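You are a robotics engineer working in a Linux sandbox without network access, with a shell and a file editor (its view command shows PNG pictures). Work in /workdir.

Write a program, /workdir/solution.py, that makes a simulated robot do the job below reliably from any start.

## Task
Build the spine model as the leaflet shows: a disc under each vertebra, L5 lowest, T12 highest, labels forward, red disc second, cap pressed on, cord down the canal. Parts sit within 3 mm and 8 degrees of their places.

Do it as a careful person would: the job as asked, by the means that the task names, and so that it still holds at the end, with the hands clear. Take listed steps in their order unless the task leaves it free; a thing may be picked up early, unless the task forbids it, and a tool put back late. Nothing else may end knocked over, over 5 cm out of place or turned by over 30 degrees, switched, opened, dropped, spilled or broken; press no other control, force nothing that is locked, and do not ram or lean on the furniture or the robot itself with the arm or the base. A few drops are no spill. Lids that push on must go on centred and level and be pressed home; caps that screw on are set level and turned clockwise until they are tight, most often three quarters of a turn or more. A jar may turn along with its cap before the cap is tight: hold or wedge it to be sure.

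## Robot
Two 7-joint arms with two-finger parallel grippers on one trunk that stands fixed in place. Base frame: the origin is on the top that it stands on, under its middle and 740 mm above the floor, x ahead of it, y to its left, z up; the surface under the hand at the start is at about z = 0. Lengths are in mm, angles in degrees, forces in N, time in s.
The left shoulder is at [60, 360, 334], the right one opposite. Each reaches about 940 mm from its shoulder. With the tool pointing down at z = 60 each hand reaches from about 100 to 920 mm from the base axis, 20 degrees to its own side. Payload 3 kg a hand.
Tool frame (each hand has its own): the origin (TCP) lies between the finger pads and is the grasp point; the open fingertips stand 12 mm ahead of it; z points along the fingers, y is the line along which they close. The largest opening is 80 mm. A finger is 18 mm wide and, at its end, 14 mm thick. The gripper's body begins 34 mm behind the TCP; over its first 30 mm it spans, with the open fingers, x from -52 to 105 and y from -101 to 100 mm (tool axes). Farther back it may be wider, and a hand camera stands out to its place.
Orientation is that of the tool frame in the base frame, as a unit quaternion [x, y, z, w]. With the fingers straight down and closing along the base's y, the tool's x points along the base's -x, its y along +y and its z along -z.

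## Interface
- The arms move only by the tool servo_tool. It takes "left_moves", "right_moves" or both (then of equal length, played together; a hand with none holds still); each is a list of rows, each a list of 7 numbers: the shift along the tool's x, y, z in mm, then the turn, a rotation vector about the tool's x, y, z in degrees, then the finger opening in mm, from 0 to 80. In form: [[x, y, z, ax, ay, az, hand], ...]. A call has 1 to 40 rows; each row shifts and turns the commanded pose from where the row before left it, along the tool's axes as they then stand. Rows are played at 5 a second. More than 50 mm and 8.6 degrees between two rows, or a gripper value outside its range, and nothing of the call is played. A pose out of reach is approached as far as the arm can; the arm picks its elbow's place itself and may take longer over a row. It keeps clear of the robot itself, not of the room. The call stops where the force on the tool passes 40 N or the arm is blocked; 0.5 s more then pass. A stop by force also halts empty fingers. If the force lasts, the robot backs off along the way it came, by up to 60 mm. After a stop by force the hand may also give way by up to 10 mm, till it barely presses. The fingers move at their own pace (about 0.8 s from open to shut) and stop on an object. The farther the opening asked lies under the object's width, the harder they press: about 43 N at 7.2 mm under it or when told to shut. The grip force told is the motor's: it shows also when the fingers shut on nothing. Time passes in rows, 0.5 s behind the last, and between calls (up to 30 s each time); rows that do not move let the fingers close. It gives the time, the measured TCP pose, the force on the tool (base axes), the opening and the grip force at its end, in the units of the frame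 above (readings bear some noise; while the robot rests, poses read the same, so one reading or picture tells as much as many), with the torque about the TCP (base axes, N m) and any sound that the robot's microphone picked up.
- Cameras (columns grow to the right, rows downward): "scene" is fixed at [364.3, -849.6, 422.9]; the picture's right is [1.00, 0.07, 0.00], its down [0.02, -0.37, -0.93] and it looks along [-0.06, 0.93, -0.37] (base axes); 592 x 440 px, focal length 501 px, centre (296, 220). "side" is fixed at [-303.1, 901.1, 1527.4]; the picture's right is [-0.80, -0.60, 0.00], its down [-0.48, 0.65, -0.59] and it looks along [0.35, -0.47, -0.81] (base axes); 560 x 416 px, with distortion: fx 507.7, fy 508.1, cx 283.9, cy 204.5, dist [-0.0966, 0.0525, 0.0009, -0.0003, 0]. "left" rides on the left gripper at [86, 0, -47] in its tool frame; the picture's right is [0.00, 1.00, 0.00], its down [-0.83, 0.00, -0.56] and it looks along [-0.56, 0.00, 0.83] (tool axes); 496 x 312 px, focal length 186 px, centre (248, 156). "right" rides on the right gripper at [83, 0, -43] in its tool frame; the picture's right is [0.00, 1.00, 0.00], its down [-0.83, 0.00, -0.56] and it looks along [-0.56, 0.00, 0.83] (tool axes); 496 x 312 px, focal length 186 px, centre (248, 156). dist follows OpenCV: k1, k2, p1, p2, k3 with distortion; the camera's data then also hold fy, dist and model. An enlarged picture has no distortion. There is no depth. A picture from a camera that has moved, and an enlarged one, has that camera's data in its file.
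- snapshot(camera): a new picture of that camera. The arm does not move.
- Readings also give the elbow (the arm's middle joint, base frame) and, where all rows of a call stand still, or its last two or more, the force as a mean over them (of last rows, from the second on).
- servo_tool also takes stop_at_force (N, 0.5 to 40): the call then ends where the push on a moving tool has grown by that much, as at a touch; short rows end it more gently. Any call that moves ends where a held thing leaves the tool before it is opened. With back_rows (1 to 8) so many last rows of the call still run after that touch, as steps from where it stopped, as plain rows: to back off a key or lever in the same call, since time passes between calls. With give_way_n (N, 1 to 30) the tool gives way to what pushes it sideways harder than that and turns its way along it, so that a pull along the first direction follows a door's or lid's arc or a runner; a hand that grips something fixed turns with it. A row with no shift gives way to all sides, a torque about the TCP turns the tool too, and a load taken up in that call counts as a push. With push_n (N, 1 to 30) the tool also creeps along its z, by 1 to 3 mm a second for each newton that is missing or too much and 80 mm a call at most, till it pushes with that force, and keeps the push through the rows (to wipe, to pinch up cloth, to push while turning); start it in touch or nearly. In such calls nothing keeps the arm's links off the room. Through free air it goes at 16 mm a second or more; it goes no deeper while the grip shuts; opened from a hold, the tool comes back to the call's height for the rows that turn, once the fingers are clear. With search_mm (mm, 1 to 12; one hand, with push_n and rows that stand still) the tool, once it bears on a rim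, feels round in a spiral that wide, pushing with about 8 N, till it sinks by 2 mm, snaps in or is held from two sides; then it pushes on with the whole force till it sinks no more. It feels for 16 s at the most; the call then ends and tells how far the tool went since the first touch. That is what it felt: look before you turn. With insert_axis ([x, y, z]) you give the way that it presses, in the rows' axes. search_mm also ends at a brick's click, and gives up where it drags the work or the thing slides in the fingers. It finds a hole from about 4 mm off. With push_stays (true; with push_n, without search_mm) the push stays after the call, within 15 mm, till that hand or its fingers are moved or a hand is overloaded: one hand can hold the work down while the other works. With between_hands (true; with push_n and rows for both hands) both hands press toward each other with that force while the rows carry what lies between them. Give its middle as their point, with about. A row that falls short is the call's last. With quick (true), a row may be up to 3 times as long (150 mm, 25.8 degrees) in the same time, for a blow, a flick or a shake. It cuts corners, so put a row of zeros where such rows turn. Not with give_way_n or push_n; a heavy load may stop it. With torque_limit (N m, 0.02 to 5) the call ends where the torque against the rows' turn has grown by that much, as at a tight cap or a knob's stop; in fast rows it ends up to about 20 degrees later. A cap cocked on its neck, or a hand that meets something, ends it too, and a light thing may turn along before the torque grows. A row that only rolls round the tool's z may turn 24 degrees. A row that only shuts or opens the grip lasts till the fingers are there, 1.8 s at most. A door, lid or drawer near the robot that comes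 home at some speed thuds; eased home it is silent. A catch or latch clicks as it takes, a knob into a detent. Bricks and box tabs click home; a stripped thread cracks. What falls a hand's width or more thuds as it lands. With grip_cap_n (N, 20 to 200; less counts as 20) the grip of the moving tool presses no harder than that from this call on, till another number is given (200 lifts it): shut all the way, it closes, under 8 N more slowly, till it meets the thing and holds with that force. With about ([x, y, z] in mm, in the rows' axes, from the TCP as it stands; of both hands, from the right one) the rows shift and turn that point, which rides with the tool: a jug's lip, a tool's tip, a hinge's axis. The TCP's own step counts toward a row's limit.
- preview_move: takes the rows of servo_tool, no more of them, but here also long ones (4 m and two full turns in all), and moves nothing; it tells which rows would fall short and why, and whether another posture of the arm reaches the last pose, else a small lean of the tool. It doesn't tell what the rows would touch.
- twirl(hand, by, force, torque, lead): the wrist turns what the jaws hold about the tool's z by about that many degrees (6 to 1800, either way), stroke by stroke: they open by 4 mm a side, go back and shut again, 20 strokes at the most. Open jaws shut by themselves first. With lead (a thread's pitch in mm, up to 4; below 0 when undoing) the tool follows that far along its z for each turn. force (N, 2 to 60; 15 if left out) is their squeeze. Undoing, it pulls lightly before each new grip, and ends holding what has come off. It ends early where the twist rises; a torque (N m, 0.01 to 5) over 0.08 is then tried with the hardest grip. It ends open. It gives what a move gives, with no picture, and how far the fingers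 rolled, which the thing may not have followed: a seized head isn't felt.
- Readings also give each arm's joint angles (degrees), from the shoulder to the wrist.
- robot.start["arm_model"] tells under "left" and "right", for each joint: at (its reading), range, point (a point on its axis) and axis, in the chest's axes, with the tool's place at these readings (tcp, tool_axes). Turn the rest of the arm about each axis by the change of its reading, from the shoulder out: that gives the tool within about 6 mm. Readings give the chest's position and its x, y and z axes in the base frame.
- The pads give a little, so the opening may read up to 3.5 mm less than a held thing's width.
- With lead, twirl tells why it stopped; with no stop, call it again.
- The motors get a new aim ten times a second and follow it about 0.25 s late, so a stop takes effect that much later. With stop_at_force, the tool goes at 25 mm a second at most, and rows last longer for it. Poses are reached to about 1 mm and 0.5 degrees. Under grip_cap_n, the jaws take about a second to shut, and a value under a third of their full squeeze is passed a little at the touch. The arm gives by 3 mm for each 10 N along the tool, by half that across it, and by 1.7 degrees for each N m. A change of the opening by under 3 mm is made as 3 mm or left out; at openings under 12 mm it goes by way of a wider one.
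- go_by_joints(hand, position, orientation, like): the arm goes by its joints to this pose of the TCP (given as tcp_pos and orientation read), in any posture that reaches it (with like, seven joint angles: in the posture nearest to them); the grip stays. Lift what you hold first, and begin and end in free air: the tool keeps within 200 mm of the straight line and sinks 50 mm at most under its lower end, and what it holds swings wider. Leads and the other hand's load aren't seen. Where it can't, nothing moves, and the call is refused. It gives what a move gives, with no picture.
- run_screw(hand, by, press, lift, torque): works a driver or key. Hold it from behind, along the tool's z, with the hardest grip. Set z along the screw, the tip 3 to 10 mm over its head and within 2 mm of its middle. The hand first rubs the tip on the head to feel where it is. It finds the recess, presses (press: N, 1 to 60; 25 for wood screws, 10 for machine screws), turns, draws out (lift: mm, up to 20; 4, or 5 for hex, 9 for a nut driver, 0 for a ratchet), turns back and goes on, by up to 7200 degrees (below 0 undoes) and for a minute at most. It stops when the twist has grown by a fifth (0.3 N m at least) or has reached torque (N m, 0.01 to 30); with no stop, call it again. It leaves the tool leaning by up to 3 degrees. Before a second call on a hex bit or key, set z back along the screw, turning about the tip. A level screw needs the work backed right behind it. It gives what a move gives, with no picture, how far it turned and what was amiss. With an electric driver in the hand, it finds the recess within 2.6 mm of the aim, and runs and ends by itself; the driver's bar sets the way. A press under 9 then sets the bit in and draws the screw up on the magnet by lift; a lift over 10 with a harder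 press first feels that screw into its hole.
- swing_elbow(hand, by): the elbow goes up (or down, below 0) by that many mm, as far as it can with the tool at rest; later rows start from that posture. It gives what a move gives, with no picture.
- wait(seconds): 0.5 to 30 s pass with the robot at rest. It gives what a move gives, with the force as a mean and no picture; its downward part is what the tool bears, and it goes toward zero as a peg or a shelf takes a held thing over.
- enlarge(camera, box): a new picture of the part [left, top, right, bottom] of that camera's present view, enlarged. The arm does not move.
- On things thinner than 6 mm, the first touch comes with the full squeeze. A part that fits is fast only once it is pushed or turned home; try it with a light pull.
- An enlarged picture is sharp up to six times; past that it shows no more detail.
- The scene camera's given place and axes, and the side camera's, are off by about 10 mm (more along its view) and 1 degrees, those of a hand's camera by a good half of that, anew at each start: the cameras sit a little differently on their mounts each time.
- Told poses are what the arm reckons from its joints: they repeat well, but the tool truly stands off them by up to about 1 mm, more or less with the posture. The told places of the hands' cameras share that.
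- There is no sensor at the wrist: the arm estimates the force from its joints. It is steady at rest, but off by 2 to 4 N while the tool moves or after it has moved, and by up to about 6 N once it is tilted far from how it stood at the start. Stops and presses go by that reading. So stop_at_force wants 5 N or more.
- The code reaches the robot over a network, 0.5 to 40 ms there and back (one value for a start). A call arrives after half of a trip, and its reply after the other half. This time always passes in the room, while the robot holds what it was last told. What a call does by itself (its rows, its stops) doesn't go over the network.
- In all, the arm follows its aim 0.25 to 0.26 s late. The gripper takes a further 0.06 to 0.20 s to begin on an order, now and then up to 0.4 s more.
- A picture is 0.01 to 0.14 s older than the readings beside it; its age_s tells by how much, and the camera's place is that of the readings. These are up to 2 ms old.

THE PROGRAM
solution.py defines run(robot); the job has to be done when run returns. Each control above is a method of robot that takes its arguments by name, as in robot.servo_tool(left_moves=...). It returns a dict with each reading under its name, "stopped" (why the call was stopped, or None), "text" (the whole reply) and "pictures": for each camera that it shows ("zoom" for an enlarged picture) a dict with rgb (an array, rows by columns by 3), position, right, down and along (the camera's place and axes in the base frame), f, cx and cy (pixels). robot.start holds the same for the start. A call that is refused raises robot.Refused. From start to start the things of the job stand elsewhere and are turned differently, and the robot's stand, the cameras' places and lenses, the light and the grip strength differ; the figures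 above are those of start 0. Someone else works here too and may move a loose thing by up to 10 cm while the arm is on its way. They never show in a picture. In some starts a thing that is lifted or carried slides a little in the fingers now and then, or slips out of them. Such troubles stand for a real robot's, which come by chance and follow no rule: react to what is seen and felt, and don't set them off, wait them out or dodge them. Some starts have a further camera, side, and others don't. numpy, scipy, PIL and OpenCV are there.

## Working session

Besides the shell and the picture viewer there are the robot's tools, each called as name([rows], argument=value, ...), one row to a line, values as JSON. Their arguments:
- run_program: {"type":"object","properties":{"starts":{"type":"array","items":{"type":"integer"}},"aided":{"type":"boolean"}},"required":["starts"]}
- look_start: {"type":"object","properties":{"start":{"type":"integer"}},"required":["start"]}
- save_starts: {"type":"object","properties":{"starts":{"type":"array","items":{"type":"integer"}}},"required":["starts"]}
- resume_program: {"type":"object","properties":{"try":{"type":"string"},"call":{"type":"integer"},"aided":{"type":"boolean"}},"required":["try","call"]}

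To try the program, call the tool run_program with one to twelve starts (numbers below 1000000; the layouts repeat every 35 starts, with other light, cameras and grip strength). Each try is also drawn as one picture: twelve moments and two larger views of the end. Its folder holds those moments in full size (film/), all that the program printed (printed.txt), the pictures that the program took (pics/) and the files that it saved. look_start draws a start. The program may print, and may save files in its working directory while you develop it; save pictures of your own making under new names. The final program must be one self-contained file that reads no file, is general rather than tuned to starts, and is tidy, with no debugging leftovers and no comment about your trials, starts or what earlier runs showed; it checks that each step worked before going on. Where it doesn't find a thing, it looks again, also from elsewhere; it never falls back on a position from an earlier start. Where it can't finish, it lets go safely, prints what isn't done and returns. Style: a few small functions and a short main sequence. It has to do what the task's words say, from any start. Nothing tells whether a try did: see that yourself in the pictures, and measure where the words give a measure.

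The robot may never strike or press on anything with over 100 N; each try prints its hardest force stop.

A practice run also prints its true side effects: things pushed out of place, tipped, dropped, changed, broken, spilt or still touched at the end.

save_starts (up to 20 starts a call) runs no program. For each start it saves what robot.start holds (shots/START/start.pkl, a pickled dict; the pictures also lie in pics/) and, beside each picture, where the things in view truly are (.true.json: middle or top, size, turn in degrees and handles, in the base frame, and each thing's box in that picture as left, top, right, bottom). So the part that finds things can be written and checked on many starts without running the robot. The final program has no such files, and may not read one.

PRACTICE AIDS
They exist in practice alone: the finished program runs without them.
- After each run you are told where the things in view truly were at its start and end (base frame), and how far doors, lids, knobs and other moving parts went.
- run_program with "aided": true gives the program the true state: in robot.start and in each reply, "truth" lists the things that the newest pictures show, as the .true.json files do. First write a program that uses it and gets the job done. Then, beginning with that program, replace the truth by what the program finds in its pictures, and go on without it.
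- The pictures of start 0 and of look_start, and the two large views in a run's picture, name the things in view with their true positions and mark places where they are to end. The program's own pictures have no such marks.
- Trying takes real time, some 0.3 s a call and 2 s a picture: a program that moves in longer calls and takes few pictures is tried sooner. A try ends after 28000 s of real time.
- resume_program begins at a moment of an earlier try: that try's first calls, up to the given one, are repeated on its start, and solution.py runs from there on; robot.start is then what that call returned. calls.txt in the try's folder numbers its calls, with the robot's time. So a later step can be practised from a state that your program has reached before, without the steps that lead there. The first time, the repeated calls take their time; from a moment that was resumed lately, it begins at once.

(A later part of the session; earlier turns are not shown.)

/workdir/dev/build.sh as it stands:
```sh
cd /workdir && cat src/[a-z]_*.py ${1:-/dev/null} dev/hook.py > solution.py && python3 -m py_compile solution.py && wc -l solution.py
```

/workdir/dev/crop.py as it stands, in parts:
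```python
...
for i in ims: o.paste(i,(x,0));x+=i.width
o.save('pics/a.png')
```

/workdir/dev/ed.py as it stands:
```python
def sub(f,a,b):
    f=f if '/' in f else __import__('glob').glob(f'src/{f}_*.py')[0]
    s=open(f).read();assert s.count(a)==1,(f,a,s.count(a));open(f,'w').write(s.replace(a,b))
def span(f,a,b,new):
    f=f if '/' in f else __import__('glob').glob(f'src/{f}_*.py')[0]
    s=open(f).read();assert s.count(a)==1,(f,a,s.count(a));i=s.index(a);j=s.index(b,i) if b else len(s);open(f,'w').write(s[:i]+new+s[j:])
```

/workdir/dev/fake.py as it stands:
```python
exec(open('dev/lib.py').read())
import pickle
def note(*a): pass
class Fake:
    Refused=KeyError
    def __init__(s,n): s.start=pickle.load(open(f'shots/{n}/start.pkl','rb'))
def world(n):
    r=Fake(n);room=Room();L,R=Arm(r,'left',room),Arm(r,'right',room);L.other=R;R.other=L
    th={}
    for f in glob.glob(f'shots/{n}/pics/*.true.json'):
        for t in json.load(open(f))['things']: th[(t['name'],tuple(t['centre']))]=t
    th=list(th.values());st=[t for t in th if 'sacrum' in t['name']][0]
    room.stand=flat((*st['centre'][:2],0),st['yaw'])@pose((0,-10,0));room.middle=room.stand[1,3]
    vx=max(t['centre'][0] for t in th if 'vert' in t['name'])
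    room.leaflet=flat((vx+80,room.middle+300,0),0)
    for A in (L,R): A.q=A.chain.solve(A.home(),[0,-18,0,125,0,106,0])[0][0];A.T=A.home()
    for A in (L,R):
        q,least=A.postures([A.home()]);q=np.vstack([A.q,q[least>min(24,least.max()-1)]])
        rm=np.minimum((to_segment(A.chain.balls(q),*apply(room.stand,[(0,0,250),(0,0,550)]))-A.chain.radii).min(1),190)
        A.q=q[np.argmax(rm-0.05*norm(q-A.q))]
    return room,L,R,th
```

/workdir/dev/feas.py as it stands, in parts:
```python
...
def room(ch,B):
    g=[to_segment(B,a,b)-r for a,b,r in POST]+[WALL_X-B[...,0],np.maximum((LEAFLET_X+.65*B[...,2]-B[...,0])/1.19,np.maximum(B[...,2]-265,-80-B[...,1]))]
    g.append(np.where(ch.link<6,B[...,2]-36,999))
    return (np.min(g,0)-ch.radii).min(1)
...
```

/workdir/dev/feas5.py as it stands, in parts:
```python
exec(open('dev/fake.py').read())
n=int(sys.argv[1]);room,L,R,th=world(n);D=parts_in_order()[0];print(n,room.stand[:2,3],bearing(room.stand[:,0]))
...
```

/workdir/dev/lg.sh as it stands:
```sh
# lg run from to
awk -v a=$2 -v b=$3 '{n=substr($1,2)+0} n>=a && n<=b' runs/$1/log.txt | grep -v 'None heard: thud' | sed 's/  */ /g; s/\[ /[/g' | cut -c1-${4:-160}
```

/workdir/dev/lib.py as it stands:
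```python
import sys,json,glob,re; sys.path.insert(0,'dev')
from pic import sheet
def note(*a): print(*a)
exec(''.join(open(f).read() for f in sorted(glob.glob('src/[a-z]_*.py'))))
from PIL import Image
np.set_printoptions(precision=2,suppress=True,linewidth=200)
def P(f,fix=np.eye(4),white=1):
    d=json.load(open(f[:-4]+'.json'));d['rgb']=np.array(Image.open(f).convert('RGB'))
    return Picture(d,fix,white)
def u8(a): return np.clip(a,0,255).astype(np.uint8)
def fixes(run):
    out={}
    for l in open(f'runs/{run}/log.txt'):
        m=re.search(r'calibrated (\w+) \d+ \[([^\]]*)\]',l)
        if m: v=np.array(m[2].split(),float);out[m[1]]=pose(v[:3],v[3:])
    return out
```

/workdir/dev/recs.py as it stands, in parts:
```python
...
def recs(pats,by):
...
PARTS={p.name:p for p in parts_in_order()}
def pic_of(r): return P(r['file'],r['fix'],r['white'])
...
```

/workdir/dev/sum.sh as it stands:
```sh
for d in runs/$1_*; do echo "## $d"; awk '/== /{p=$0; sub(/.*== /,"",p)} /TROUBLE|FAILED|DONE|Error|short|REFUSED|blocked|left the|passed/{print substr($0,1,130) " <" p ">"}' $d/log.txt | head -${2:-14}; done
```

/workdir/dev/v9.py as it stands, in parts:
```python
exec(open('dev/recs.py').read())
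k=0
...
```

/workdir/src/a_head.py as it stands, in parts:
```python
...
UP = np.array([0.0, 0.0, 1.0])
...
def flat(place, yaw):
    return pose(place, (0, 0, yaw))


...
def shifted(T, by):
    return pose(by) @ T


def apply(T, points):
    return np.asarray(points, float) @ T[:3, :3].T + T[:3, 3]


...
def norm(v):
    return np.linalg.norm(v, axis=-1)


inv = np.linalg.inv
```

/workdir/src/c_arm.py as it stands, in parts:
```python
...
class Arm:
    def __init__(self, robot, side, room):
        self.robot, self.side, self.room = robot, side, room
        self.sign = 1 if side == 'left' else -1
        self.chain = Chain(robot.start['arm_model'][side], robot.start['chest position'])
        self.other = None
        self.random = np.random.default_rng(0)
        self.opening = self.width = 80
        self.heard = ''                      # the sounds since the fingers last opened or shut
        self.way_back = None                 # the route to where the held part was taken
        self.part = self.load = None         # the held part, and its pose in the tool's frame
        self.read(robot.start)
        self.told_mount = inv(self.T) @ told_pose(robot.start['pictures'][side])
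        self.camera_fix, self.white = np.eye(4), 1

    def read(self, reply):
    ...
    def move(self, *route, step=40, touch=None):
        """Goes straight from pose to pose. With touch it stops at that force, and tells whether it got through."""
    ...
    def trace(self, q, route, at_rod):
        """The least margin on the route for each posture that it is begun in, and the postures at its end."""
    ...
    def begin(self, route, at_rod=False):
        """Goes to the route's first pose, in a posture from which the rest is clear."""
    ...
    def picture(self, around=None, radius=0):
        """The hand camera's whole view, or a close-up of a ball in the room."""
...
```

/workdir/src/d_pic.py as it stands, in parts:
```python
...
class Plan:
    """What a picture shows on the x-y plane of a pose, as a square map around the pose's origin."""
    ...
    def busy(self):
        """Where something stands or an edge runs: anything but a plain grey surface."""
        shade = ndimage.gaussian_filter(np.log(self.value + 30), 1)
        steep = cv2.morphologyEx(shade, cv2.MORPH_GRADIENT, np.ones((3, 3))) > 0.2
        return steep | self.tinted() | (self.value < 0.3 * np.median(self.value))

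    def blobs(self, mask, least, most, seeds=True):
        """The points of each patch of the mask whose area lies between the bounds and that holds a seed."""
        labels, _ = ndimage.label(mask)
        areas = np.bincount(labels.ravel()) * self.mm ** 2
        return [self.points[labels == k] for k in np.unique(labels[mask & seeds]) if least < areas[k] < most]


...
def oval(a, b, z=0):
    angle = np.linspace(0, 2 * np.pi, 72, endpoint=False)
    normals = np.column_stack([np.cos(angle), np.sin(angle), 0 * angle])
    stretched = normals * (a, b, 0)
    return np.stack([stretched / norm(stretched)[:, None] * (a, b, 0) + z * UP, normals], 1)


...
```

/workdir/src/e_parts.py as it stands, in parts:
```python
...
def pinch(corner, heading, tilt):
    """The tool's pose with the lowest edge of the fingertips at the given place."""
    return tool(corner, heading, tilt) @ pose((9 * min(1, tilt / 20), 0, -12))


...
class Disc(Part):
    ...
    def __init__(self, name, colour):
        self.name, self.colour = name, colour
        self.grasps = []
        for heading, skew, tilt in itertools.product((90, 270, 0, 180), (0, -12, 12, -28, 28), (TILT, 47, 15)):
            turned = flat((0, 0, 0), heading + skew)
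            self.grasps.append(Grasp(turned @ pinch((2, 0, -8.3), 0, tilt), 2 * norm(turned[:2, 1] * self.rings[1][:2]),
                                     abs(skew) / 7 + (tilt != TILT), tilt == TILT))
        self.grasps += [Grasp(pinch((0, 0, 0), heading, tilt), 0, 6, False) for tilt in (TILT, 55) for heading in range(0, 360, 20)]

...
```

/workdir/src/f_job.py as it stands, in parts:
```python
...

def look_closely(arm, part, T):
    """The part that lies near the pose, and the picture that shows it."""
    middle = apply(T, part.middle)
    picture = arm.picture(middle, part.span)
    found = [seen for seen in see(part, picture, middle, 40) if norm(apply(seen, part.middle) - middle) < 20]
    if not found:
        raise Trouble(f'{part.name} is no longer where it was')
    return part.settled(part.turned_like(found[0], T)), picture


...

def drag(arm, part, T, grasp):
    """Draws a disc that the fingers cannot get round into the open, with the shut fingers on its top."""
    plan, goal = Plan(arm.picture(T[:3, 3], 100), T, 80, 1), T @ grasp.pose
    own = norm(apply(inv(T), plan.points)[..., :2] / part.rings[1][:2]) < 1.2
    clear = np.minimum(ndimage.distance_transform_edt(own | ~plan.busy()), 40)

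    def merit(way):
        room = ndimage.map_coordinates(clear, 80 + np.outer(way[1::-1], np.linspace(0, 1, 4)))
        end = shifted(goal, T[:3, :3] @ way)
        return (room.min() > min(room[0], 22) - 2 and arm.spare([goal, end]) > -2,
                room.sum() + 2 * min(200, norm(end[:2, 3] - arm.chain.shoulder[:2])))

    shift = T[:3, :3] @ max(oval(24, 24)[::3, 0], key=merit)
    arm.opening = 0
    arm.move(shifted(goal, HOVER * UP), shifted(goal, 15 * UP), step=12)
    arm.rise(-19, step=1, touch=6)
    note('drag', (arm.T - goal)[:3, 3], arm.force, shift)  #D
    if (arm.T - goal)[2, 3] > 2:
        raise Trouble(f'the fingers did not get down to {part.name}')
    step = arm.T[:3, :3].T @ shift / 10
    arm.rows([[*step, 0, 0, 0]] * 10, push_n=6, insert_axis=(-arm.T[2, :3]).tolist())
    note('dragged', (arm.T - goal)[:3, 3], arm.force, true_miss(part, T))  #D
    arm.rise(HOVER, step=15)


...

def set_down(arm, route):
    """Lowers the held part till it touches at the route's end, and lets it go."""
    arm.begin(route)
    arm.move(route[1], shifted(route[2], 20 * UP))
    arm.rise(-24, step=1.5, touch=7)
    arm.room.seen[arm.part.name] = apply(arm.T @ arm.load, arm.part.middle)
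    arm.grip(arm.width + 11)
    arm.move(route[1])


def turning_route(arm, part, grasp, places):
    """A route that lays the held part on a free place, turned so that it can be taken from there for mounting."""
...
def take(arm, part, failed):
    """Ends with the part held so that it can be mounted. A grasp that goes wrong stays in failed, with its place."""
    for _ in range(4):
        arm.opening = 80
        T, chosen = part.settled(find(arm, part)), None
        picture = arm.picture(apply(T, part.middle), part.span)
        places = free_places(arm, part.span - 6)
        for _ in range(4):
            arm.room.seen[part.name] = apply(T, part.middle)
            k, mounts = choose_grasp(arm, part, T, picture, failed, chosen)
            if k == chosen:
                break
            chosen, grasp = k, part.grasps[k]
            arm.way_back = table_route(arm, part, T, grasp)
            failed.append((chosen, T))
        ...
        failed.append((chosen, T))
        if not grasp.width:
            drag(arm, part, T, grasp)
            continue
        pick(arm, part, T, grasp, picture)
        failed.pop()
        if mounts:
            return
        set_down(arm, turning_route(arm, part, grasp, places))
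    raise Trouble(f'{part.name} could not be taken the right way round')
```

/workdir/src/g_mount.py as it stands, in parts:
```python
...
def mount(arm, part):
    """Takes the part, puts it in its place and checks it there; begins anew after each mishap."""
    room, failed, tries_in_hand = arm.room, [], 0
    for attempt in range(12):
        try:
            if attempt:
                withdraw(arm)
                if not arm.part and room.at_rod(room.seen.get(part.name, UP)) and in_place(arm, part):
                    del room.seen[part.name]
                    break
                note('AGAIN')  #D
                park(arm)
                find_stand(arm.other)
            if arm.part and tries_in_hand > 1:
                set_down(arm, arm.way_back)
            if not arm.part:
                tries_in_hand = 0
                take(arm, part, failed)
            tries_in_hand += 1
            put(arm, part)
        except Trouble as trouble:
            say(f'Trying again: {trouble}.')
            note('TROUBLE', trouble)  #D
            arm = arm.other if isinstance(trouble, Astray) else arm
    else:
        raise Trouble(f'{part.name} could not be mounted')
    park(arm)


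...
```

```bash
cd /workdir && cat > dev/loads.py <<'E'
import re,glob,sys,numpy as np
for pat in sys.argv[1:]:
  for f in sorted(glob.glob(f'runs/{pat}_*/log.txt')):
    p=None;o={'d':[],'v':[],'c':[]}
    for l in open(f):
        if '== ' in l: p=l.split('== ')[1].strip()
        g=re.search(r' (\d+)s\] grip',l)
        if g: t0=int(g[1])
        m=re.search(r' (\d+)s\] load \[([^\]]*)\] \[([^\]]*)\] (\S+) (\S+) ?(.*)',l)
        if m:
            v=np.array((m[2]+' '+m[3]+' '+m[4]).split(),float)
            t=re.search(r'TRUE\[([^\]]*)',m[6]);z=v[2]+(float(t[1].split()[2]) if t else 0)
            if 'disc' in p: o['d'].append(f'{z:.0f}@{int(m[1])-t0}')
            elif p[0] in 'LT': o['v'].append(f'{v[3]:.0f}')
            elif 'cap' in p: o['c'].append(f'{v[2]:.0f}')
    print(f[5:-8].replace('start',''),*[k+': '+' '.join(v).replace('-0','0') for k,v in o.items()])
E
python3 dev/loads.py 019 020 021
```

```text
019_1 d: 0@9 0@7 0@9 -4@8 -2@21 0@7 v: -4 1 -2 0 -3 2 c: 0
019_13 d: 1@9 0@15 v: 0 c: 
019_3 d: 0@9 0@20 0@10 0@11 -3@10 -4@21 v: 0 -1 -1 0 0 0 c: 0
019_31 d:  v:  c: 
019_32 d: -1@9 0@8 v: 0 c: 
019_5 d: 0@9 0@8 0@16 0@10 1@23 0@22 v: -1 0 1 1 -1 1 c: 0
020_10 d: -4@14 0@15 1@16 v: -2 -1 c: 
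020_11 d: -3@9 1@19 -7@10 0@20 0@10 -3@7 v: -1 -1 -1 -1 -7 -1 c: 0
020_13 d: -3@9 0@17 v: -1 c: 
020_31 d: 0@9 0@7 -1@8 1@15 0@7 0@18 v: 0 -1 0 0 0 1 c: 0
020_32 d: -1@8 1@13 -2@7 1@14 1@7 v: 0 -3 -2 0 0 0 1 c: 
020_7 d: 0@16 0@10 0@8 0@7 0@12 0@11 v: -1 1 -1 -1 -1 -1 c: 0
020_8 d: 0@13 -3@18 0@14 -5@18 -1@13 0@17 v: -1 -1 -1 -1 -1 -1 c: 0
020_9 d: 1@10 0@13 0@8 0@8 -3@11 0@10 v: 0 -1 -1 -1 -1 -1 c: 0
021_10 d: 0@12 0@9 -2@12 0@12 0@12 0@16 v: -2 -1 -2 -9 0 0 c: 0
021_12 d: -1@15 0@8 0@8 0@11 0@11 0@15 v: -1 0 -2 -1 0 -1 c: 0
021_13 d: 0@8 0@16 0@12 0@15 0@10 0@16 v: -6 1 0 -1 -5 0 c: -3
021_14 d: 0@12 1@16 0@16 0@14 0@12 0@18 v: -1 -1 0 0 0 0 c: -1
021_15 d: -2@10 -1@9 0@9 0@12 -2@8 0@8 v: 0 -2 -1 -1 -2 -2 c: 0
021_16 d: -3@8 0@9 -4@15 -4@13 -1@13 -3@16 v: -6 -4 -1 0 0 0 c: 0
021_17 d: 0@11 0@12 1@12 0@8 0@8 0@11 v: -1 -1 -1 -1 -1 0 c: 1
021_32 d: 0@8 -4@12 1@7 0@7 2@14 v: -4 0 -6 -8 -1 c: 
```

```bash
cd /workdir && python3 - <<'E'
exec(open('dev/ed.py').read())
sub('f',"def drag(arm, part, T, grasp):","def drag(arm, part, T, grasp, picture):")
sub('f',"Plan(arm.picture(T[:3, 3], 100), T, 80, 1)","Plan(picture, T, 80, 1)")
span('f',"        end = shifted(goal, T[:3, :3] @ way)","    shift = T",'''        margin = arm.trace(posture, [shifted(goal, T[:3, :3] @ way)], False)[0][0]
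        return room.min() > min(room[0], 22) - 2, room.sum() + 3 * min(margin, 45)

''')
sub('f',"\n    def merit(way):","    posture = arm.trace(arm.q[None], [arm.T, goal], False)[1]\n\n    def merit(way):")
sub('f',"        picture = arm.picture(apply(T, part.middle), part.span)\n        places","        picture = overview = arm.picture(apply(T, part.middle), max(80, part.span))\n        places")
sub('f',"            drag(arm, part, T, grasp)\n","            drag(arm, part, T, grasp, overview)\n")
sub('f',"    arm.begin(route)\n    arm.move(route[1], shifted(route[2], 20 * UP))","    arm.begin([shifted(route[1], 30 * UP), route[2]])\n    arm.move(shifted(route[2], 20 * UP), step=15)")
sub('f',"        set_down(arm, turning_route(arm, part, grasp, places))\n","        arm.way_down = turning_route(arm, part, grasp, places)\n        set_down(arm)\n")
sub('f','''def set_down(arm, route):
    """Lowers the held part till it touches at the route's end, and lets it go."""
''','''def set_down(arm):
    """Lowers the held part till it touches, and lets it go."""
    route = arm.way_down
''')
sub('c',"# the route to where the held part was taken","# a route to a place where the held part may be laid")
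sub('g',"            if not arm.part:\n                tries_in_hand = 0\n                take(arm, part, failed)\n            tries_in_hand += 1\n","            if not arm.part:\n                tries_left = 0\n                take(arm, part, failed)\n                tries_left = 2\n            tries_left -= 1\n")
sub('g',"if arm.part and tries_in_hand > 1:","if arm.part and not tries_left:")
sub('g',"failed, tries_in_hand =","failed, tries_left =")
sub('e',"pinch((2, 0, -8.3), 0, tilt)","pinch((2, 0, -8.6), 0, tilt)")
E
sed -i 's/set_down(arm, arm.way_back)/set_down(arm)/; s/way_back/way_down/g' src/*.py; python3 dev/res.py 021_32 487 10 11
```

```text
1349 solution.py
```

resume_program(try="021_start32", call=487, aided=true)

```text
start 32: the program ran to its end; ended at 780 s after 162 calls; force stops 0; side effects: none; picture: runs/024_start32/film.png
truly, at the start (base frame, mm): sacrum stand middle [290.0, 53.0, 161.0], turned 111.0 degrees; spinal disc middle [186.0, -394.0, 5.0], turned -166.0 degrees; purple-tipped vertebra middle [355.0, 352.0, 20.0], turned -82.0 degrees; bulging disc middle [301.0, -206.0, 9.0], turned -96.0 degrees; blue-tipped vertebra middle [241.0, 441.0, 20.0], turned -91.0 degrees; spinal disc middle [233.0, -140.0, 9.0], turned -86.0 degrees; green-tipped vertebra middle [361.0, 250.0, 20.0], turned -87.0 degrees; spinal disc middle [301.0, -272.0, 9.0], turned -81.0 degrees; yellow-tipped vertebra middle [248.0, 346.0, 20.0], turned -82.0 degrees; spinal disc middle [233.0, -206.0, 9.0], turned -96.0 degrees; orange-tipped vertebra middle [358.0, 478.0, 20.0], turned -106.0 degrees; spinal disc middle [301.0, -140.0, 9.0], turned -86.0 degrees; red-tipped vertebra middle [228.0, 236.0, 20.0], turned 70.0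 degrees; spinal cord rod middle [381.0, -228.0, 18.0], turned 180.0 degrees; end cap middle [224.0, -329.0, 16.0], turned 145.0 degrees; health booklet middle [684.0, -76.0, 388.0], turned -90.0 degrees
truly, at the end (base frame, mm): sacrum stand middle [291.0, 53.0, 161.0], turned 111.0 degrees; spinal disc middle [300.0, 56.0, 274.0], turned 111.0 degrees; purple-tipped vertebra middle [277.0, 46.0, 125.0], turned 114.0 degrees; bulging disc middle [300.0, 56.0, 139.0], turned -65.0 degrees; blue-tipped vertebra middle [276.0, 47.0, 159.0], turned 111.0 degrees; spinal disc middle [300.0, 56.0, 240.0], turned -68.0 degrees; green-tipped vertebra middle [276.0, 47.0, 193.0], turned 110.0 degrees; spinal disc middle [301.0, 56.0, 105.0], turned -69.0 degrees; yellow-tipped vertebra middle [275.0, 47.0, 227.0], turned 110.0 degrees; spinal disc middle [300.0, 56.0, 173.0], turned -69.0 degrees; orange-tipped vertebra middle [276.0, 47.0, 261.0], turned 110.0 degrees; spinal disc middle [300.0, 56.0, 207.0], turned -67.0 degrees; red-tipped vertebra middle [228.0, 236.0, 20.0], turned 70.0 degrees; spinal cord rod middle [381.0, -228.0, 18.0], turned 180.0 degrees; end cap middle [224.0, -329.0, 16.0], turned 145.0 degrees; health booklet middle [684.0, 274.0, 388.0], turned -90.0 degrees
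```

```bash
cd /workdir && sh dev/lg.sh $(ls runs | tail -1) 0 900 120 | grep -v "] way\|swung\|stopped in" | head -24
```

```text
[4 555s] [(array([133.08, -591.22]), np.float64(59.49458743754555))]
[4 555s] == a blue disc
[11 557s] grasp a blue disc [185.66 -392.92 13.82] -166.06 (-1.0, 85.0, 0.0) 6.0 y3 h140 t55
[14 563s] grasp a blue disc [186.33 -394.1 10.19] -165.46 (0.5, 85.0, 0.0) 4.5 y3 h140 t55
[16 569s] drag [-0.24 -0.69 -0.24] [1.7 -1. 0.5] [-17.11 -16.83 0. ]
[17 572s] dragged [-17.54 -17.49 -0.44] [3.3 -0.3 5. ] TRUE[21. 12. -0.2] yaw-1 tilt0
[23 577s] grasp a blue disc [168.66 -409.83 13.74] -165.41 (-2.3, 85.0, 0.0) 6.0 y3 h140 t55
[25 583s] grasp a blue disc [169.01 -411.03 10.21] -165.41 (-0.6, 85.0, 0.0) 4.5 y3 h140 t55
[27 590s] drag [0.48 -0.16 -0.36] [2.4 -2. 1.1] [-23.23 -6.05 0. ]
[28 595s] dragged [-14.72 -3.46 0.64] [0.1 -1.6 6.7] TRUE[14.6 0.3 -0.2] yaw0 tilt0
[29 596s] short [36.88 -0.29 -25.79] [0.15 -0.01 -0.05] [74. 77. -60. 158. 67. 98. -54.] [158.6 -416.4 25.1]
[29 596s] TROUBLE the right arm did not get where it was sent
[30 598s] AGAIN
[39 608s] park right 95.74 190.0 [101.6 47.1 -119.8 124. 20.6 113.8 -35.4]
[43 612s] stand [299.99 56.73] 110.89
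[50 617s] grasp a blue disc [151.78 -412.82 13.84] -166.23 (-11.9, 85.0, 0.0) 6.0 y3 h140 t55
[52 625s] grasp a blue disc [154.23 -414.19 10.32] -165.41 (-10.0, 85.0, 0.0) 4.5 y3 h140 t55
[54 636s] drag [-0.05 -0.01 0.63] [1.4 -1.5 2. ] [16.85 -17.09 0. ]
[55 638s] dragged [16.65 -16.71 0.53] [-0.9 0.9 7.3] TRUE[-12.7 21.7 -0.3] yaw-1 tilt0
[65 647s] grasp a blue disc [167.58 -428.49 13.88] -166.22 (-8.9, 49.0, 0.0) 2.71 y1 h168 t47
[67 655s] grasp a blue disc [170.73 -431.68 10.31] -165.73 (-6.9, 86.0, 0.0) 6.0 y2 h160 t55
[75 670s] grasp a blue disc [170.97 -431.43 10.29] -165.82 (-5.2, 86.0, 0.0) 4.5 y2 h160 t55
[77 680s] drag [-0.41 -0.8 0.45] [1.2 -1.3 1.3] [16.73 -17.21 0. ]
[78 683s] dragged [16.19 -18.5 0.25] [-0.2 -0.4 4. ] TRUE[-12.9 22.4 -0.3] yaw-0 tilt0
```

```bash
cd /workdir && cat > dev/v10.py <<'E'
exec(open('dev/recs.py').read());exec(open('dev/fake.py').read().split('\n',1)[1])
rs=list(recs(['024_*'],['take','look_closely']));print([(r['n'],r['by']) for r in rs[:3]])
picture=pic_of(rs[0]);r=rs[1];room,L,arm,th=world(32);arm.q=r['q'];arm.T=r['tool'];L.q=r['oq'];part=PARTS['a blue disc']
T=flat((186.33,-394.1,10.2),-165.46);grasp=part.grasps[85]
plan, goal = Plan(picture, T, 80, 1), T @ grasp.pose
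own = norm(apply(inv(T), plan.points)[..., :2] / part.rings[1][:2]) < 1.2
clear = np.minimum(ndimage.distance_transform_edt(own | ~plan.busy()), 40)
m,posture = arm.trace(arm.q[None], [arm.T, goal], False);print(m,posture)
for way in oval(24,24)[::6,0]:
    print((T[:3,:3]@way)[:2].round(),ndimage.map_coordinates(clear, 80 + np.outer(way[1::-1], np.linspace(0, 1, 4))).round(),arm.trace(posture, [shifted(goal, T[:3, :3] @ way)], False)[0])
Image.fromarray(u8(np.hstack([plan.rgb,np.repeat((plan.busy()*155+own*100)[...,None],3,2)]))).resize((644,322)).save('pics/a.png')
E
rm -f pics/a.png; python3 dev/v10.py
```

```text
[(22, 'take'), (49, 'take'), (67, 'look_closely')]
[17.31] [[ 57.28  47.88 -55.62 157.83  51.02  75.52 -36.74]]
[-23.  -6.] [21. 24. 28. 31.] [1.86]
[-17. -17.] [21. 20. 21. 25.] [11.08]
[ -6. -23.] [21. 16. 13. 15.] [20.8]
[  6. -23.] [21. 13.  6.  4.] [20.8]
[ 17. -17.] [21. 14.  8.  8.] [20.8]
[23. -6.] [21. 16.  9.  1.] [20.79]
[23.  6.] [21. 18. 13. 10.] [20.79]
[17. 17.] [21. 17. 11.  6.] [20.79]
[ 6. 23.] [21. 16.  8.  0.] [12.05]
[-6. 23.] [21. 18. 12.  8.] [1.75]
[-17.  17.] [21. 21. 20. 21.] [0.42]
[-23.   6.] [21. 25. 28. 27.] [0.56]
```

View /workdir/pics/a.png

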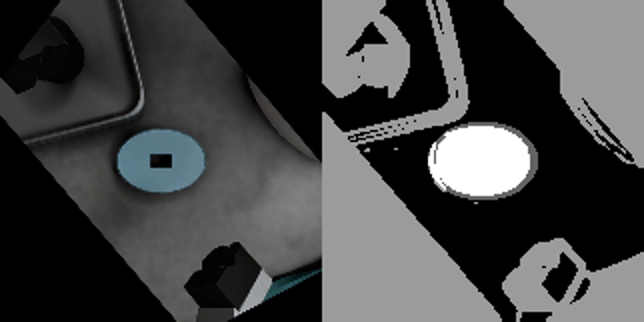

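```bash
cd /workdir && python3 - <<'E'
exec(open('dev/ed.py').read())
span('f',"    own = norm(apply(inv(T)","    posture = arm","""    others = plan.busy() & (norm(apply(inv(T), plan.points)[..., :2] / part.rings[1][:2]) > 1.45)
    others = np.vstack([plan.points[0], *plan.blobs(others, 100, np.inf)])
""")
span('f',"    def merit(way):","    arm.opening = 0","""    def merit(shift):
        room = np.array([min(40, norm(others - T[:3, 3] - k * shift).min()) for k in np.linspace(0, 1, 4)])
        margin = arm.trace(posture, [shifted(goal, shift)], False)[0][0]
        return room.min() > 20, room.sum() + 3 * min(margin, 45)

    shift = max(oval(24, 24)[::3, 0], key=merit)
""")
E
sh dev/build.sh
```

```text
1334 solution.py
```

run_program(starts=[67,34,26,27,28,30,25,29], aided=true)

```text
start 67: the program ran to its end; ended at 892 s after 781 calls; force stops 0; side effects: none; picture: runs/025_start67/film.png
truly, at the start (base frame, mm): sacrum stand middle [290.0, 53.0, 161.0], turned 111.0 degrees; spinal disc middle [186.0, -394.0, 5.0], turned -166.0 degrees; purple-tipped vertebra middle [355.0, 352.0, 20.0], turned -82.0 degrees; bulging disc middle [301.0, -206.0, 9.0], turned -96.0 degrees; blue-tipped vertebra middle [241.0, 441.0, 20.0], turned -91.0 degrees; spinal disc middle [233.0, -140.0, 9.0], turned -86.0 degrees; green-tipped vertebra middle [361.0, 250.0, 20.0], turned -87.0 degrees; spinal disc middle [301.0, -272.0, 9.0], turned -81.0 degrees; yellow-tipped vertebra middle [248.0, 346.0, 20.0], turned -82.0 degrees; spinal disc middle [233.0, -206.0, 9.0], turned -96.0 degrees; orange-tipped vertebra middle [358.0, 478.0, 20.0], turned -106.0 degrees; spinal disc middle [301.0, -140.0, 9.0], turned -86.0 degrees; red-tipped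 vertebra middle [228.0, 236.0, 20.0], turned 70.0 degrees; spinal cord rod middle [381.0, -228.0, 18.0], turned 180.0 degrees; end cap middle [224.0, -329.0, 16.0], turned 145.0 degrees; health booklet middle [684.0, 274.0, 388.0], turned -90.0 degrees
truly, at the end (base frame, mm): sacrum stand middle [291.0, 53.0, 161.0], turned 112.0 degrees; spinal disc middle [300.0, 56.0, 274.0], turned 112.0 degrees; purple-tipped vertebra middle [277.0, 47.0, 125.0], turned 112.0 degrees; bulging disc middle [300.0, 56.0, 139.0], turned -69.0 degrees; blue-tipped vertebra middle [276.0, 47.0, 159.0], turned 111.0 degrees; spinal disc middle [300.0, 56.0, 240.0], turned -66.0 degrees; green-tipped vertebra middle [276.0, 47.0, 193.0], turned 111.0 degrees; spinal disc middle [300.0, 56.0, 105.0], turned -68.0 degrees; yellow-tipped vertebra middle [276.0, 45.0, 227.0], turned 115.0 degrees; spinal disc middle [300.0, 56.0, 173.0], turned -67.0 degrees; orange-tipped vertebra middle [276.0, 46.0, 261.0], turned 112.0 degrees; spinal disc middle [300.0, 56.0, 207.0], turned -68.0 degrees; red-tipped vertebra middle [275.0, 46.0, 294.0], turned 112.0 degrees; spinal cord rod middle [275.0, 45.0, 224.0], turned -170.0 degrees; end cap middle [300.0, 56.0, 317.0], turned 167.0 degrees; health booklet middle [684.0, 274.0, 388.0], turned -90.0 degrees
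The spine model is built.

start 34: the program ran to its end; ended at 760 s after 668 calls; force stops 0; side effects: none; picture: runs/025_start34/film.png
truly, at the start (base frame, mm): sacrum stand middle [312.0, 41.0, 161.0], turned -51.0 degrees; spinal disc middle [202.0, -389.0, 5.0], turned 153.0 degrees; purple-tipped vertebra middle [355.0, 375.0, 20.0], turned -82.0 degrees; bulging disc middle [301.0, -206.0, 9.0], turned -96.0 degrees; blue-tipped vertebra middle [242.0, 464.0, 20.0], turned -91.0 degrees; spinal disc middle [233.0, -140.0, 9.0], turned -86.0 degrees; green-tipped vertebra middle [362.0, 273.0, 20.0], turned -87.0 degrees; spinal disc middle [301.0, -272.0, 9.0], turned -81.0 degrees; yellow-tipped vertebra middle [248.0, 369.0, 20.0], turned -82.0 degrees; spinal disc middle [233.0, -206.0, 9.0], turned -96.0 degrees; orange-tipped vertebra middle [350.0, 471.0, 20.0], turned -91.0 degrees; spinal disc middle [301.0, -140.0, 9.0], turned -86.0 degrees; red-tipped vertebra middle [255.0, 266.0, 20.0], turned -87.0 degrees; spinal cord rod middle [381.0, -228.0, 18.0], turned 180.0 degrees; end cap middle [285.0, -346.0, 16.0], turned 100.0 degrees; health booklet middle [684.0, -76.0, 388.0], turned -90.0 degrees
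truly, at the end (base frame, mm): sacrum stand middle [312.0, 40.0, 161.0], turned -51.0 degrees; spinal disc middle [304.0, 34.0, 240.0], turned 128.0 degrees; purple-tipped vertebra middle [323.0, 51.0, 125.0], turned -49.0 degrees; bulging disc middle [304.0, 33.0, 139.0], turned -51.0 degrees; blue-tipped vertebra middle [324.0, 50.0, 159.0], turned -51.0 degrees; spinal disc middle [304.0, 34.0, 274.0], turned -51.0 degrees; green-tipped vertebra middle [324.0, 51.0, 193.0], turned -50.0 degrees; spinal disc middle [304.0, 34.0, 105.0], turned -51.0 degrees; yellow-tipped vertebra middle [325.0, 50.0, 227.0], turned -51.0 degrees; spinal disc middle [304.0, 34.0, 173.0], turned 129.0 degrees; orange-tipped vertebra middle [325.0, 50.0, 261.0], turned -51.0 degrees; spinal disc middle [304.0, 34.0, 207.0], turned -50.0 degrees; red-tipped vertebra middle [325.0, 51.0, 294.0], turned -51.0 degrees; spinal cord rod middle [325.0, 50.0, 224.0], turned -168.0 degrees; end cap middle [304.0, 34.0, 317.0], turned 95.0 degrees; health booklet middle [684.0, 274.0, 388.0], turned -90.0 degrees
The spine model is built.

start 26: the program ran to its end; ended at 844 s after 749 calls; force stops 0; side effects: none; picture: runs/025_start26/film.png
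truly, at the start (base frame, mm): sacrum stand middle [200.0, -55.0, 161.0], turned -53.0 degrees; spinal disc middle [214.0, -415.0, 9.0], turned 111.0 degrees; purple-tipped vertebra middle [351.0, 282.0, 20.0], turned -82.0 degrees; bulging disc middle [299.0, -301.0, 9.0], turned -96.0 degrees; blue-tipped vertebra middle [239.0, 373.0, 20.0], turned -91.0 degrees; spinal disc middle [232.0, -235.0, 9.0], turned -86.0 degrees; green-tipped vertebra middle [357.0, 180.0, 20.0], turned -87.0 degrees; spinal disc middle [299.0, -367.0, 9.0], turned -81.0 degrees; yellow-tipped vertebra middle [244.0, 277.0, 20.0], turned -82.0 degrees; spinal disc middle [231.0, -301.0, 9.0], turned -96.0 degrees; orange-tipped vertebra middle [348.0, 378.0, 20.0], turned -91.0 degrees; spinal disc middle [300.0, -235.0, 9.0], turned -86.0 degrees; red-tipped vertebra middle [250.0, 175.0, 20.0], turned -87.0 degrees; spinal cord rod middle [379.0, -323.0, 18.0], turned 180.0 degrees; end cap middle [143.0, -481.0, 12.0], turned 58.0 degrees; health booklet middle [684.0, 174.0, 388.0], turned -90.0 degrees
truly, at the end (base frame, mm): sacrum stand middle [200.0, -55.0, 161.0], turned -54.0 degrees; spinal disc middle [192.0, -61.0, 207.0], turned 123.0 degrees; purple-tipped vertebra middle [212.0, -46.0, 125.0], turned -53.0 degrees; bulging disc middle [192.0, -61.0, 139.0], turned -54.0 degrees; blue-tipped vertebra middle [213.0, -46.0, 159.0], turned -54.0 degrees; spinal disc middle [192.0, -61.0, 274.0], turned -53.0 degrees; green-tipped vertebra middle [213.0, -45.0, 193.0], turned -54.0 degrees; spinal disc middle [192.0, -61.0, 105.0], turned -53.0 degrees; yellow-tipped vertebra middle [213.0, -45.0, 227.0], turned -53.0 degrees; spinal disc middle [192.0, -61.0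, 173.0], turned -54.0 degrees; orange-tipped vertebra middle [213.0, -45.0, 261.0], turned -54.0 degrees; spinal disc middle [192.0, -61.0, 240.0], turned -54.0 degrees; red-tipped vertebra middle [214.0, -45.0, 294.0], turned -53.0 degrees; spinal cord rod middle [214.0, -43.0, 224.0], turned -123.0 degrees; end cap middle [192.0, -61.0, 317.0], turned 51.0 degrees; health booklet middle [684.0, 174.0, 388.0], turned -90.0 degrees
The spine model is built.

start 27: the program ran to its end; ended at 698 s after 643 calls; force stops 0; side effects: none; picture: runs/025_start27/film.png
truly, at the start (base frame, mm): sacrum stand middle [319.0, -174.0, 161.0], turned -106.0 degrees; spinal disc middle [109.0, -514.0, 5.0], turned -133.0 degrees; purple-tipped vertebra middle [363.0, 152.0, 20.0], turned -85.0 degrees; bulging disc middle [319.0, -421.0, 9.0], turned -102.0 degrees; blue-tipped vertebra middle [255.0, 248.0, 20.0], turned -94.0 degrees; spinal disc middle [258.0, -348.0, 9.0], turned -92.0 degrees; green-tipped vertebra middle [363.0, 50.0, 20.0], turned -90.0 degrees; spinal disc middle [313.0, -487.0, 9.0], turned -87.0 degrees; yellow-tipped vertebra middle [255.0, 152.0, 20.0], turned -85.0 degrees; spinal disc middle [252.0, -414.0, 9.0], turned -102.0 degrees; orange-tipped vertebra middle [366.0, 312.0, 21.0], turned -20.0 degrees; spinal disc middle [326.0, -355.0, 9.0], turned -92.0 degrees; red-tipped vertebra middle [256.0, 50.0, 20.0], turned -90.0 degrees; spinal cord rod middle [397.0, -451.0, 18.0], turned 174.0 degrees; end cap middle [271.0, -541.0, 16.0], turned -96.0 degrees; health booklet middle [684.0, -101.0, 388.0], turned -90.0 degrees
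truly, at the end (base frame, mm): sacrum stand middle [319.0, -174.0, 161.0], turned -106.0 degrees; spinal disc middle [309.0, -172.0, 274.0], turned -105.0 degrees; purple-tipped vertebra middle [334.0, -179.0, 125.0], turned -106.0 degrees; bulging disc middle [310.0, -172.0, 139.0], turned 74.0 degrees; blue-tipped vertebra middle [335.0, -178.0, 159.0], turned -105.0 degrees; spinal disc middle [310.0, -172.0, 240.0], turned -109.0 degrees; green-tipped vertebra middle [335.0, -178.0, 193.0], turned -105.0 degrees; spinal disc middle [310.0, -171.0, 105.0], turned 75.0 degrees; yellow-tipped vertebra middle [335.0, -179.0, 227.0], turned -106.0 degrees; spinal disc middle [310.0, -171.0, 173.0], turned -105.0 degrees; orange-tipped vertebra middle [335.0, -180.0, 261.0], turned -109.0 degrees; spinal disc middle [310.0, -171.0, 207.0], turned 75.0 degrees; red-tipped vertebra middle [336.0, -178.0, 294.0], turned -106.0 degrees; spinal cord rod middle [336.0, -180.0, 224.0], turned -114.0 degrees; end cap middle [310.0, -171.0, 317.0], turned -112.0 degrees; health booklet middle [684.0, 74.0, 388.0], turned -90.0 degrees
The spine model is built.

start 28: the program ran to its end; ended at 942 s after 808 calls; force stops 0; side effects: none; picture: runs/025_start28/film.png
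truly, at the start (base frame, mm): sacrum stand middle [333.0, -153.0, 161.0], turned -118.0 degrees; spinal disc middle [86.0, -505.0, 5.0], turned 64.0 degrees; purple-tipped vertebra middle [354.0, 144.0, 20.0], turned -80.0 degrees; bulging disc middle [311.0, -390.0, 9.0], turned -98.0 degrees; blue-tipped vertebra middle [239.0, 231.0, 20.0], turned -89.0 degrees; spinal disc middle [246.0, -322.0, 9.0], turned -88.0 degrees; green-tipped vertebra middle [362.0, 42.0, 20.0], turned -85.0 degrees; spinal disc middle [309.0, -456.0, 9.0], turned -83.0 degrees; yellow-tipped vertebra middle [247.0, 135.0, 20.0], turned -80.0 degrees; spinal disc middle [244.0, -388.0, 9.0], turned -98.0 degrees; orange-tipped vertebra middle [347.0, 239.0, 20.0], turned -89.0 degrees; spinal disc middle [314.0, -324.0, 9.0], turned -88.0 degrees; red-tipped vertebra middle [255.0, 33.0, 20.0], turned -85.0 degrees; spinal cord rod middle [391.0, -415.0, 18.0], turned 178.0 degrees; end cap middle [130.0, -580.0, 12.0], turned 119.0 degrees; health booklet middle [684.0, -101.0, 388.0], turned -90.0 degrees
truly, at the end (base frame, mm): sacrum stand middle [333.0, -153.0, 161.0], turned -119.0 degrees; spinal disc middle [323.0, -148.0, 274.0], turned -119.0 degrees; purple-tipped vertebra middle [346.0, -161.0, 125.0], turned -120.0 degrees; bulging disc middle [324.0, -147.0, 139.0], turned 61.0 degrees; blue-tipped vertebra middle [346.0, -162.0, 159.0], turned -122.0 degrees; spinal disc middle [324.0, -148.0, 240.0], turned -118.0 degrees; green-tipped vertebra middle [347.0, -160.0, 193.0], turned -117.0 degrees; spinal disc middle [324.0, -148.0, 105.0], turned -119.0 degrees; yellow-tipped vertebra middle [347.0, -161.0, 227.0], turned -120.0 degrees; spinal disc middle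 [324.0, -148.0, 173.0], turned -118.0 degrees; orange-tipped vertebra middle [347.0, -160.0, 261.0], turned -117.0 degrees; spinal disc middle [324.0, -148.0, 207.0], turned 63.0 degrees; red-tipped vertebra middle [347.0, -161.0, 294.0], turned -119.0 degrees; spinal cord rod middle [348.0, -160.0, 224.0], turned -44.0 degrees; end cap middle [324.0, -148.0, 317.0], turned 135.0 degrees; health booklet middle [684.0, 74.0, 388.0], turned -90.0 degrees
The spine model is built.

start 30: the program ran to its end; ended at 125 s after 168 calls; force stops 0; side effects: none; picture: runs/025_start30/film.png
truly, at the start (base frame, mm): sacrum stand middle [255.0, 14.0, 161.0], turned -65.0 degrees; spinal disc middle [216.0, -341.0, 9.0], turned -110.0 degrees; purple-tipped vertebra middle [350.0, 289.0, 20.0], turned -85.0 degrees; bulging disc middle [301.0, -256.0, 9.0], turned -96.0 degrees; blue-tipped vertebra middle [242.0, 385.0, 20.0], turned -94.0 degrees; spinal disc middle [233.0, -190.0, 9.0], turned -86.0 degrees; green-tipped vertebra middle [351.0, 187.0, 20.0], turned -90.0 degrees; spinal disc middle [301.0, -322.0, 9.0], turned -81.0 degrees; yellow-tipped vertebra middle [243.0, 289.0, 20.0], turned -85.0 degrees; spinal disc middle [233.0, -256.0, 9.0], turned -96.0 degrees; orange-tipped vertebra middle [351.0, 385.0, 20.0], turned -94.0 degrees; spinal disc middle [301.0, -190.0, 9.0], turned -86.0 degrees; red-tipped vertebra middle [244.0, 186.0, 20.0], turned -90.0 degrees; spinal cord rod middle [381.0, -278.0, 18.0], turned 180.0 degrees; end cap middle [278.0, -433.0, 12.0], turned -143.0 degrees; health booklet middle [684.0, -126.0, 388.0], turned -90.0 degrees
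truly, at the end (base frame, mm): sacrum stand middle [255.0, 14.0, 161.0], turned -65.0 degrees; spinal disc middle [216.0, -341.0, 9.0], turned -110.0 degrees; purple-tipped vertebra middle [350.0, 289.0, 20.0], turned -85.0 degrees; bulging disc middle [301.0, -256.0, 9.0], turned -96.0 degrees; blue-tipped vertebra middle [242.0, 385.0, 20.0], turned -94.0 degrees; spinal disc middle [233.0, -190.0, 9.0], turned -86.0 degrees; green-tipped vertebra middle [351.0, 187.0, 20.0], turned -90.0 degrees; spinal disc middle [301.0, -322.0, 9.0], turned -81.0 degrees; yellow-tipped vertebra middle [243.0, 289.0, 20.0], turned -85.0 degrees; spinal disc middle [233.0, -256.0, 9.0], turned -96.0 degrees; orange-tipped vertebra middle [351.0, 385.0, 20.0], turned -94.0 degrees; spinal disc middle [301.0, -190.0, 9.0], turned -86.0 degrees; red-tipped vertebra middle [244.0, 186.0, 20.0], turned -90.0 degrees; spinal cord rod middle [381.0, -278.0, 18.0], turned 180.0 degrees; end cap middle [278.0, -433.0, 12.0], turned -143.0 degrees; health booklet middle [684.0, 224.0, 388.0], turned -90.0 degrees
Stopped: the left camera could not be calibrated. Not mounted: a blue disc, L5, the red disc, L4, a blue disc, L3, a blue disc, L2, a blue disc, L1, a blue disc, T12, the cap, the cord

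start 25: the program ran to its end; ended at 935 s after 812 calls; force stops 0; side effects: none; picture: runs/025_start25/film.png
truly, at the start (base frame, mm): sacrum stand middle [255.0, 37.0, 161.0], turned 175.0 degrees; spinal disc middle [227.0, -345.0, 9.0], turned 60.0 degrees; purple-tipped vertebra middle [352.0, 366.0, 20.0], turned -84.0 degrees; bulging disc middle [301.0, -206.0, 9.0], turned -96.0 degrees; blue-tipped vertebra middle [243.0, 460.0, 20.0], turned -93.0 degrees; spinal disc middle [233.0, -140.0, 9.0], turned -86.0 degrees; green-tipped vertebra middle [355.0, 264.0, 20.0], turned -89.0 degrees; spinal disc middle [301.0, -272.0, 9.0], turned -81.0 degrees; yellow-tipped vertebra middle [245.0, 364.0, 20.0], turned -84.0 degrees; spinal disc middle [233.0, -206.0, 9.0], turned -96.0 degrees; orange-tipped vertebra middle [351.0, 462.0, 20.0], turned -93.0 degrees; spinal disc middle [301.0, -140.0, 9.0], turned -86.0 degrees; red-tipped vertebra middle [248.0, 262.0, 20.0], turned -89.0 degrees; spinal cord rod middle [381.0, -228.0, 18.0], turned 180.0 degrees; end cap middle [287.0, -390.0, 12.0], turned -29.0 degrees; health booklet middle [684.0, 274.0, 388.0], turned -90.0 degrees
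truly, at the end (base frame, mm): sacrum stand middle [255.0, 37.0, 161.0], turned 174.0 degrees; spinal disc middle [256.0, 47.0, 207.0], turned -4.0 degrees; purple-tipped vertebra middle [254.0, 22.0, 125.0], turned 174.0 degrees; bulging disc middle [256.0, 47.0, 139.0], turned 174.0 degrees; blue-tipped vertebra middle [255.0, 21.0, 159.0], turned 178.0 degrees; spinal disc middle [256.0, 47.0, 274.0], turned -6.0 degrees; green-tipped vertebra middle [253.0, 21.0, 193.0], turned 173.0 degrees; spinal disc middle [256.0, 47.0, 105.0], turned -5.0 degrees; yellow-tipped vertebra middle [253.0, 21.0, 227.0], turned 173.0 degrees; spinal disc middle [256.0, 47.0, 173.0], turned 174.0 degrees; orange-tipped vertebra middle [253.0, 21.0, 261.0], turned 174.0 degrees; spinal disc middle [256.0, 47.0, 240.0], turned -5.0 degrees; red-tipped vertebra middle [253.0, 20.0, 294.0], turned 174.0 degrees; spinal cord rod middle [253.0, 19.0, 224.0], turned -111.0 degrees; end cap middle [256.0, 47.0, 317.0], turned -26.0 degrees; health booklet middle [684.0, 274.0, 388.0], turned -90.0 degrees
The spine model is built.

start 29: the program ran to its end; ended at 845 s after 750 calls; force stops 0; side effects: none; picture: runs/025_start29/film.png
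truly, at the start (base frame, mm): sacrum stand middle [333.0, 49.0, 161.0], turned -29.0 degrees; spinal disc middle [215.0, -292.0, 9.0], turned -103.0 degrees; purple-tipped vertebra middle [354.0, 383.0, 20.0], turned -81.0 degrees; bulging disc middle [316.0, -200.0, 9.0], turned -99.0 degrees; blue-tipped vertebra middle [240.0, 471.0, 20.0], turned -90.0 degrees; spinal disc middle [251.0, -130.0, 9.0], turned -89.0 degrees; green-tipped vertebra middle [362.0, 281.0, 20.0], turned -86.0 degrees; spinal disc middle [313.0, -265.0, 9.0], turned -84.0 degrees; yellow-tipped vertebra middle [247.0, 375.0, 20.0], turned -81.0 degrees; spinal disc middle [248.0, -196.0, 9.0], turned -99.0 degrees; orange-tipped vertebra middle [348.0, 479.0, 20.0], turned -90.0 degrees; spinal disc middle [319.0, -134.0, 9.0], turned -89.0 degrees; red-tipped vertebra middle [255.0, 273.0, 20.0], turned -86.0 degrees; spinal cord rod middle [395.0, -225.0, 18.0], turned 177.0 degrees; end cap middle [274.0, -322.0, 16.0], turned -93.0 degrees; health booklet middle [684.0, 274.0, 388.0], turned -90.0 degrees
truly, at the end (base frame, mm): sacrum stand middle [331.0, 48.0, 161.0], turned -28.0 degrees; spinal disc middle [327.0, 39.0, 207.0], turned -27.0 degrees; purple-tipped vertebra middle [339.0, 61.0, 125.0], turned -28.0 degrees; bulging disc middle [327.0, 39.0, 139.0], turned -28.0 degrees; blue-tipped vertebra middle [339.0, 62.0, 159.0], turned -28.0 degrees; spinal disc middle [327.0, 39.0, 274.0], turned -28.0 degrees; green-tipped vertebra middle [340.0, 62.0, 193.0], turned -28.0 degrees; spinal disc middle [327.0, 38.0, 105.0], turned -29.0 degrees; yellow-tipped vertebra middle [339.0, 62.0, 227.0], turned -27.0 degrees; spinal disc middle [327.0, 39.0, 173.0],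 turned -31.0 degrees; orange-tipped vertebra middle [339.0, 62.0, 261.0], turned -27.0 degrees; spinal disc middle [327.0, 39.0, 240.0], turned -27.0 degrees; red-tipped vertebra middle [339.0, 63.0, 294.0], turned -28.0 degrees; spinal cord rod middle [341.0, 63.0, 224.0], turned -92.0 degrees; end cap middle [327.0, 39.0, 317.0], turned -76.0 degrees; health booklet middle [684.0, 274.0, 388.0], turned -90.0 degrees
The spine model is built.
```

```bash
cd /workdir && sh dev/sum.sh 025 7; grep "drag \|set down" runs/025_*/log.txt | cut -c10-120 | sed 's/  */ /g'
```

```text
## runs/025_start25
[167 173s] REFUSED go_by_joints it found no way there; nothing moved <the red disc>
[366 405s] TROUBLE the fingers did not get down to a blue disc <a blue disc>
[400 448s] TROUBLE a blue disc slipped out of the fingers <a blue disc>
[812 936s] DONE <the cord>
## runs/025_start26
[749 844s] DONE <the cord>
## runs/025_start27
[643 698s] DONE <the cord>
## runs/025_start28
[404 445s] TROUBLE a blue disc is no longer where it was <a blue disc>
[550 639s] TROUBLE the fingers did not get down to a blue disc <a blue disc>
[572 672s] TROUBLE the fingers did not get down to a blue disc <a blue disc>
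[652 778s]   ! go_by_joints stopped (left hand): the held thing left the tool; the commanded pose is now the measured one <T12>
[652 778s] TROUBLE T12 slipped out of the fingers <T12>
[808 942s] DONE <the cord>
## runs/025_start29
[750 845s] DONE <the cord>
## runs/025_start30
[164 121s] FAILED the left camera could not be calibrated <>
## runs/025_start34
[668 760s] DONE <the cord>
## runs/025_start67
[720 816s] TROUBLE the cord is no longer where it was <the cord>
[781 892s] DONE <the cord>
start25/log.txt:[426 480s] drag [ 0.26 0.91 -0.19] [-0.2 -0.7 0.1] [16.97 16.97 0. ]
start25/log.txt:[443 507s] set down [ 460. -220.63 2. ] 144.06 56
start26/log.txt:[228 246s] set down [340. 39.09 2. ] -91.56 35
start26/log.txt:[644 726s] set down [ 310. -330.91 2. ] 3.03 76
start28/log.txt:[430 478s] set down [ 310. -493.43 2. ] 122.56 25
start28/log.txt:[539 619s] drag [-1.09 0.39 -0.27] [1. 0.1 1.4] [-20.78 -12. 0. ]
start28/log.txt:[550 639s] drag [-0.34 0.15 13.07] [ 0.7 -1.2 4.5] [-24. 0. 0.]
start28/log.txt:[572 672s] drag [-0.3 -0.91 14.14] [ 0.9 -0.9 3.8] [-23.18 -6.21 0. ]
start34/log.txt:[394 432s] drag [-0.41 -0.14 -0.19] [-0.8 -2.1 4.5] [ 6.21 -23.18 0. ]
start67/log.txt:[536 617s] drag [-0.86 -0.34 -0.26] [-1. -0.8 2.4] [ 16.97 -16.97 0. ]
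start67/log.txt:[555 644s] set down [ 310. -213.48 2. ] -165.94 45
```

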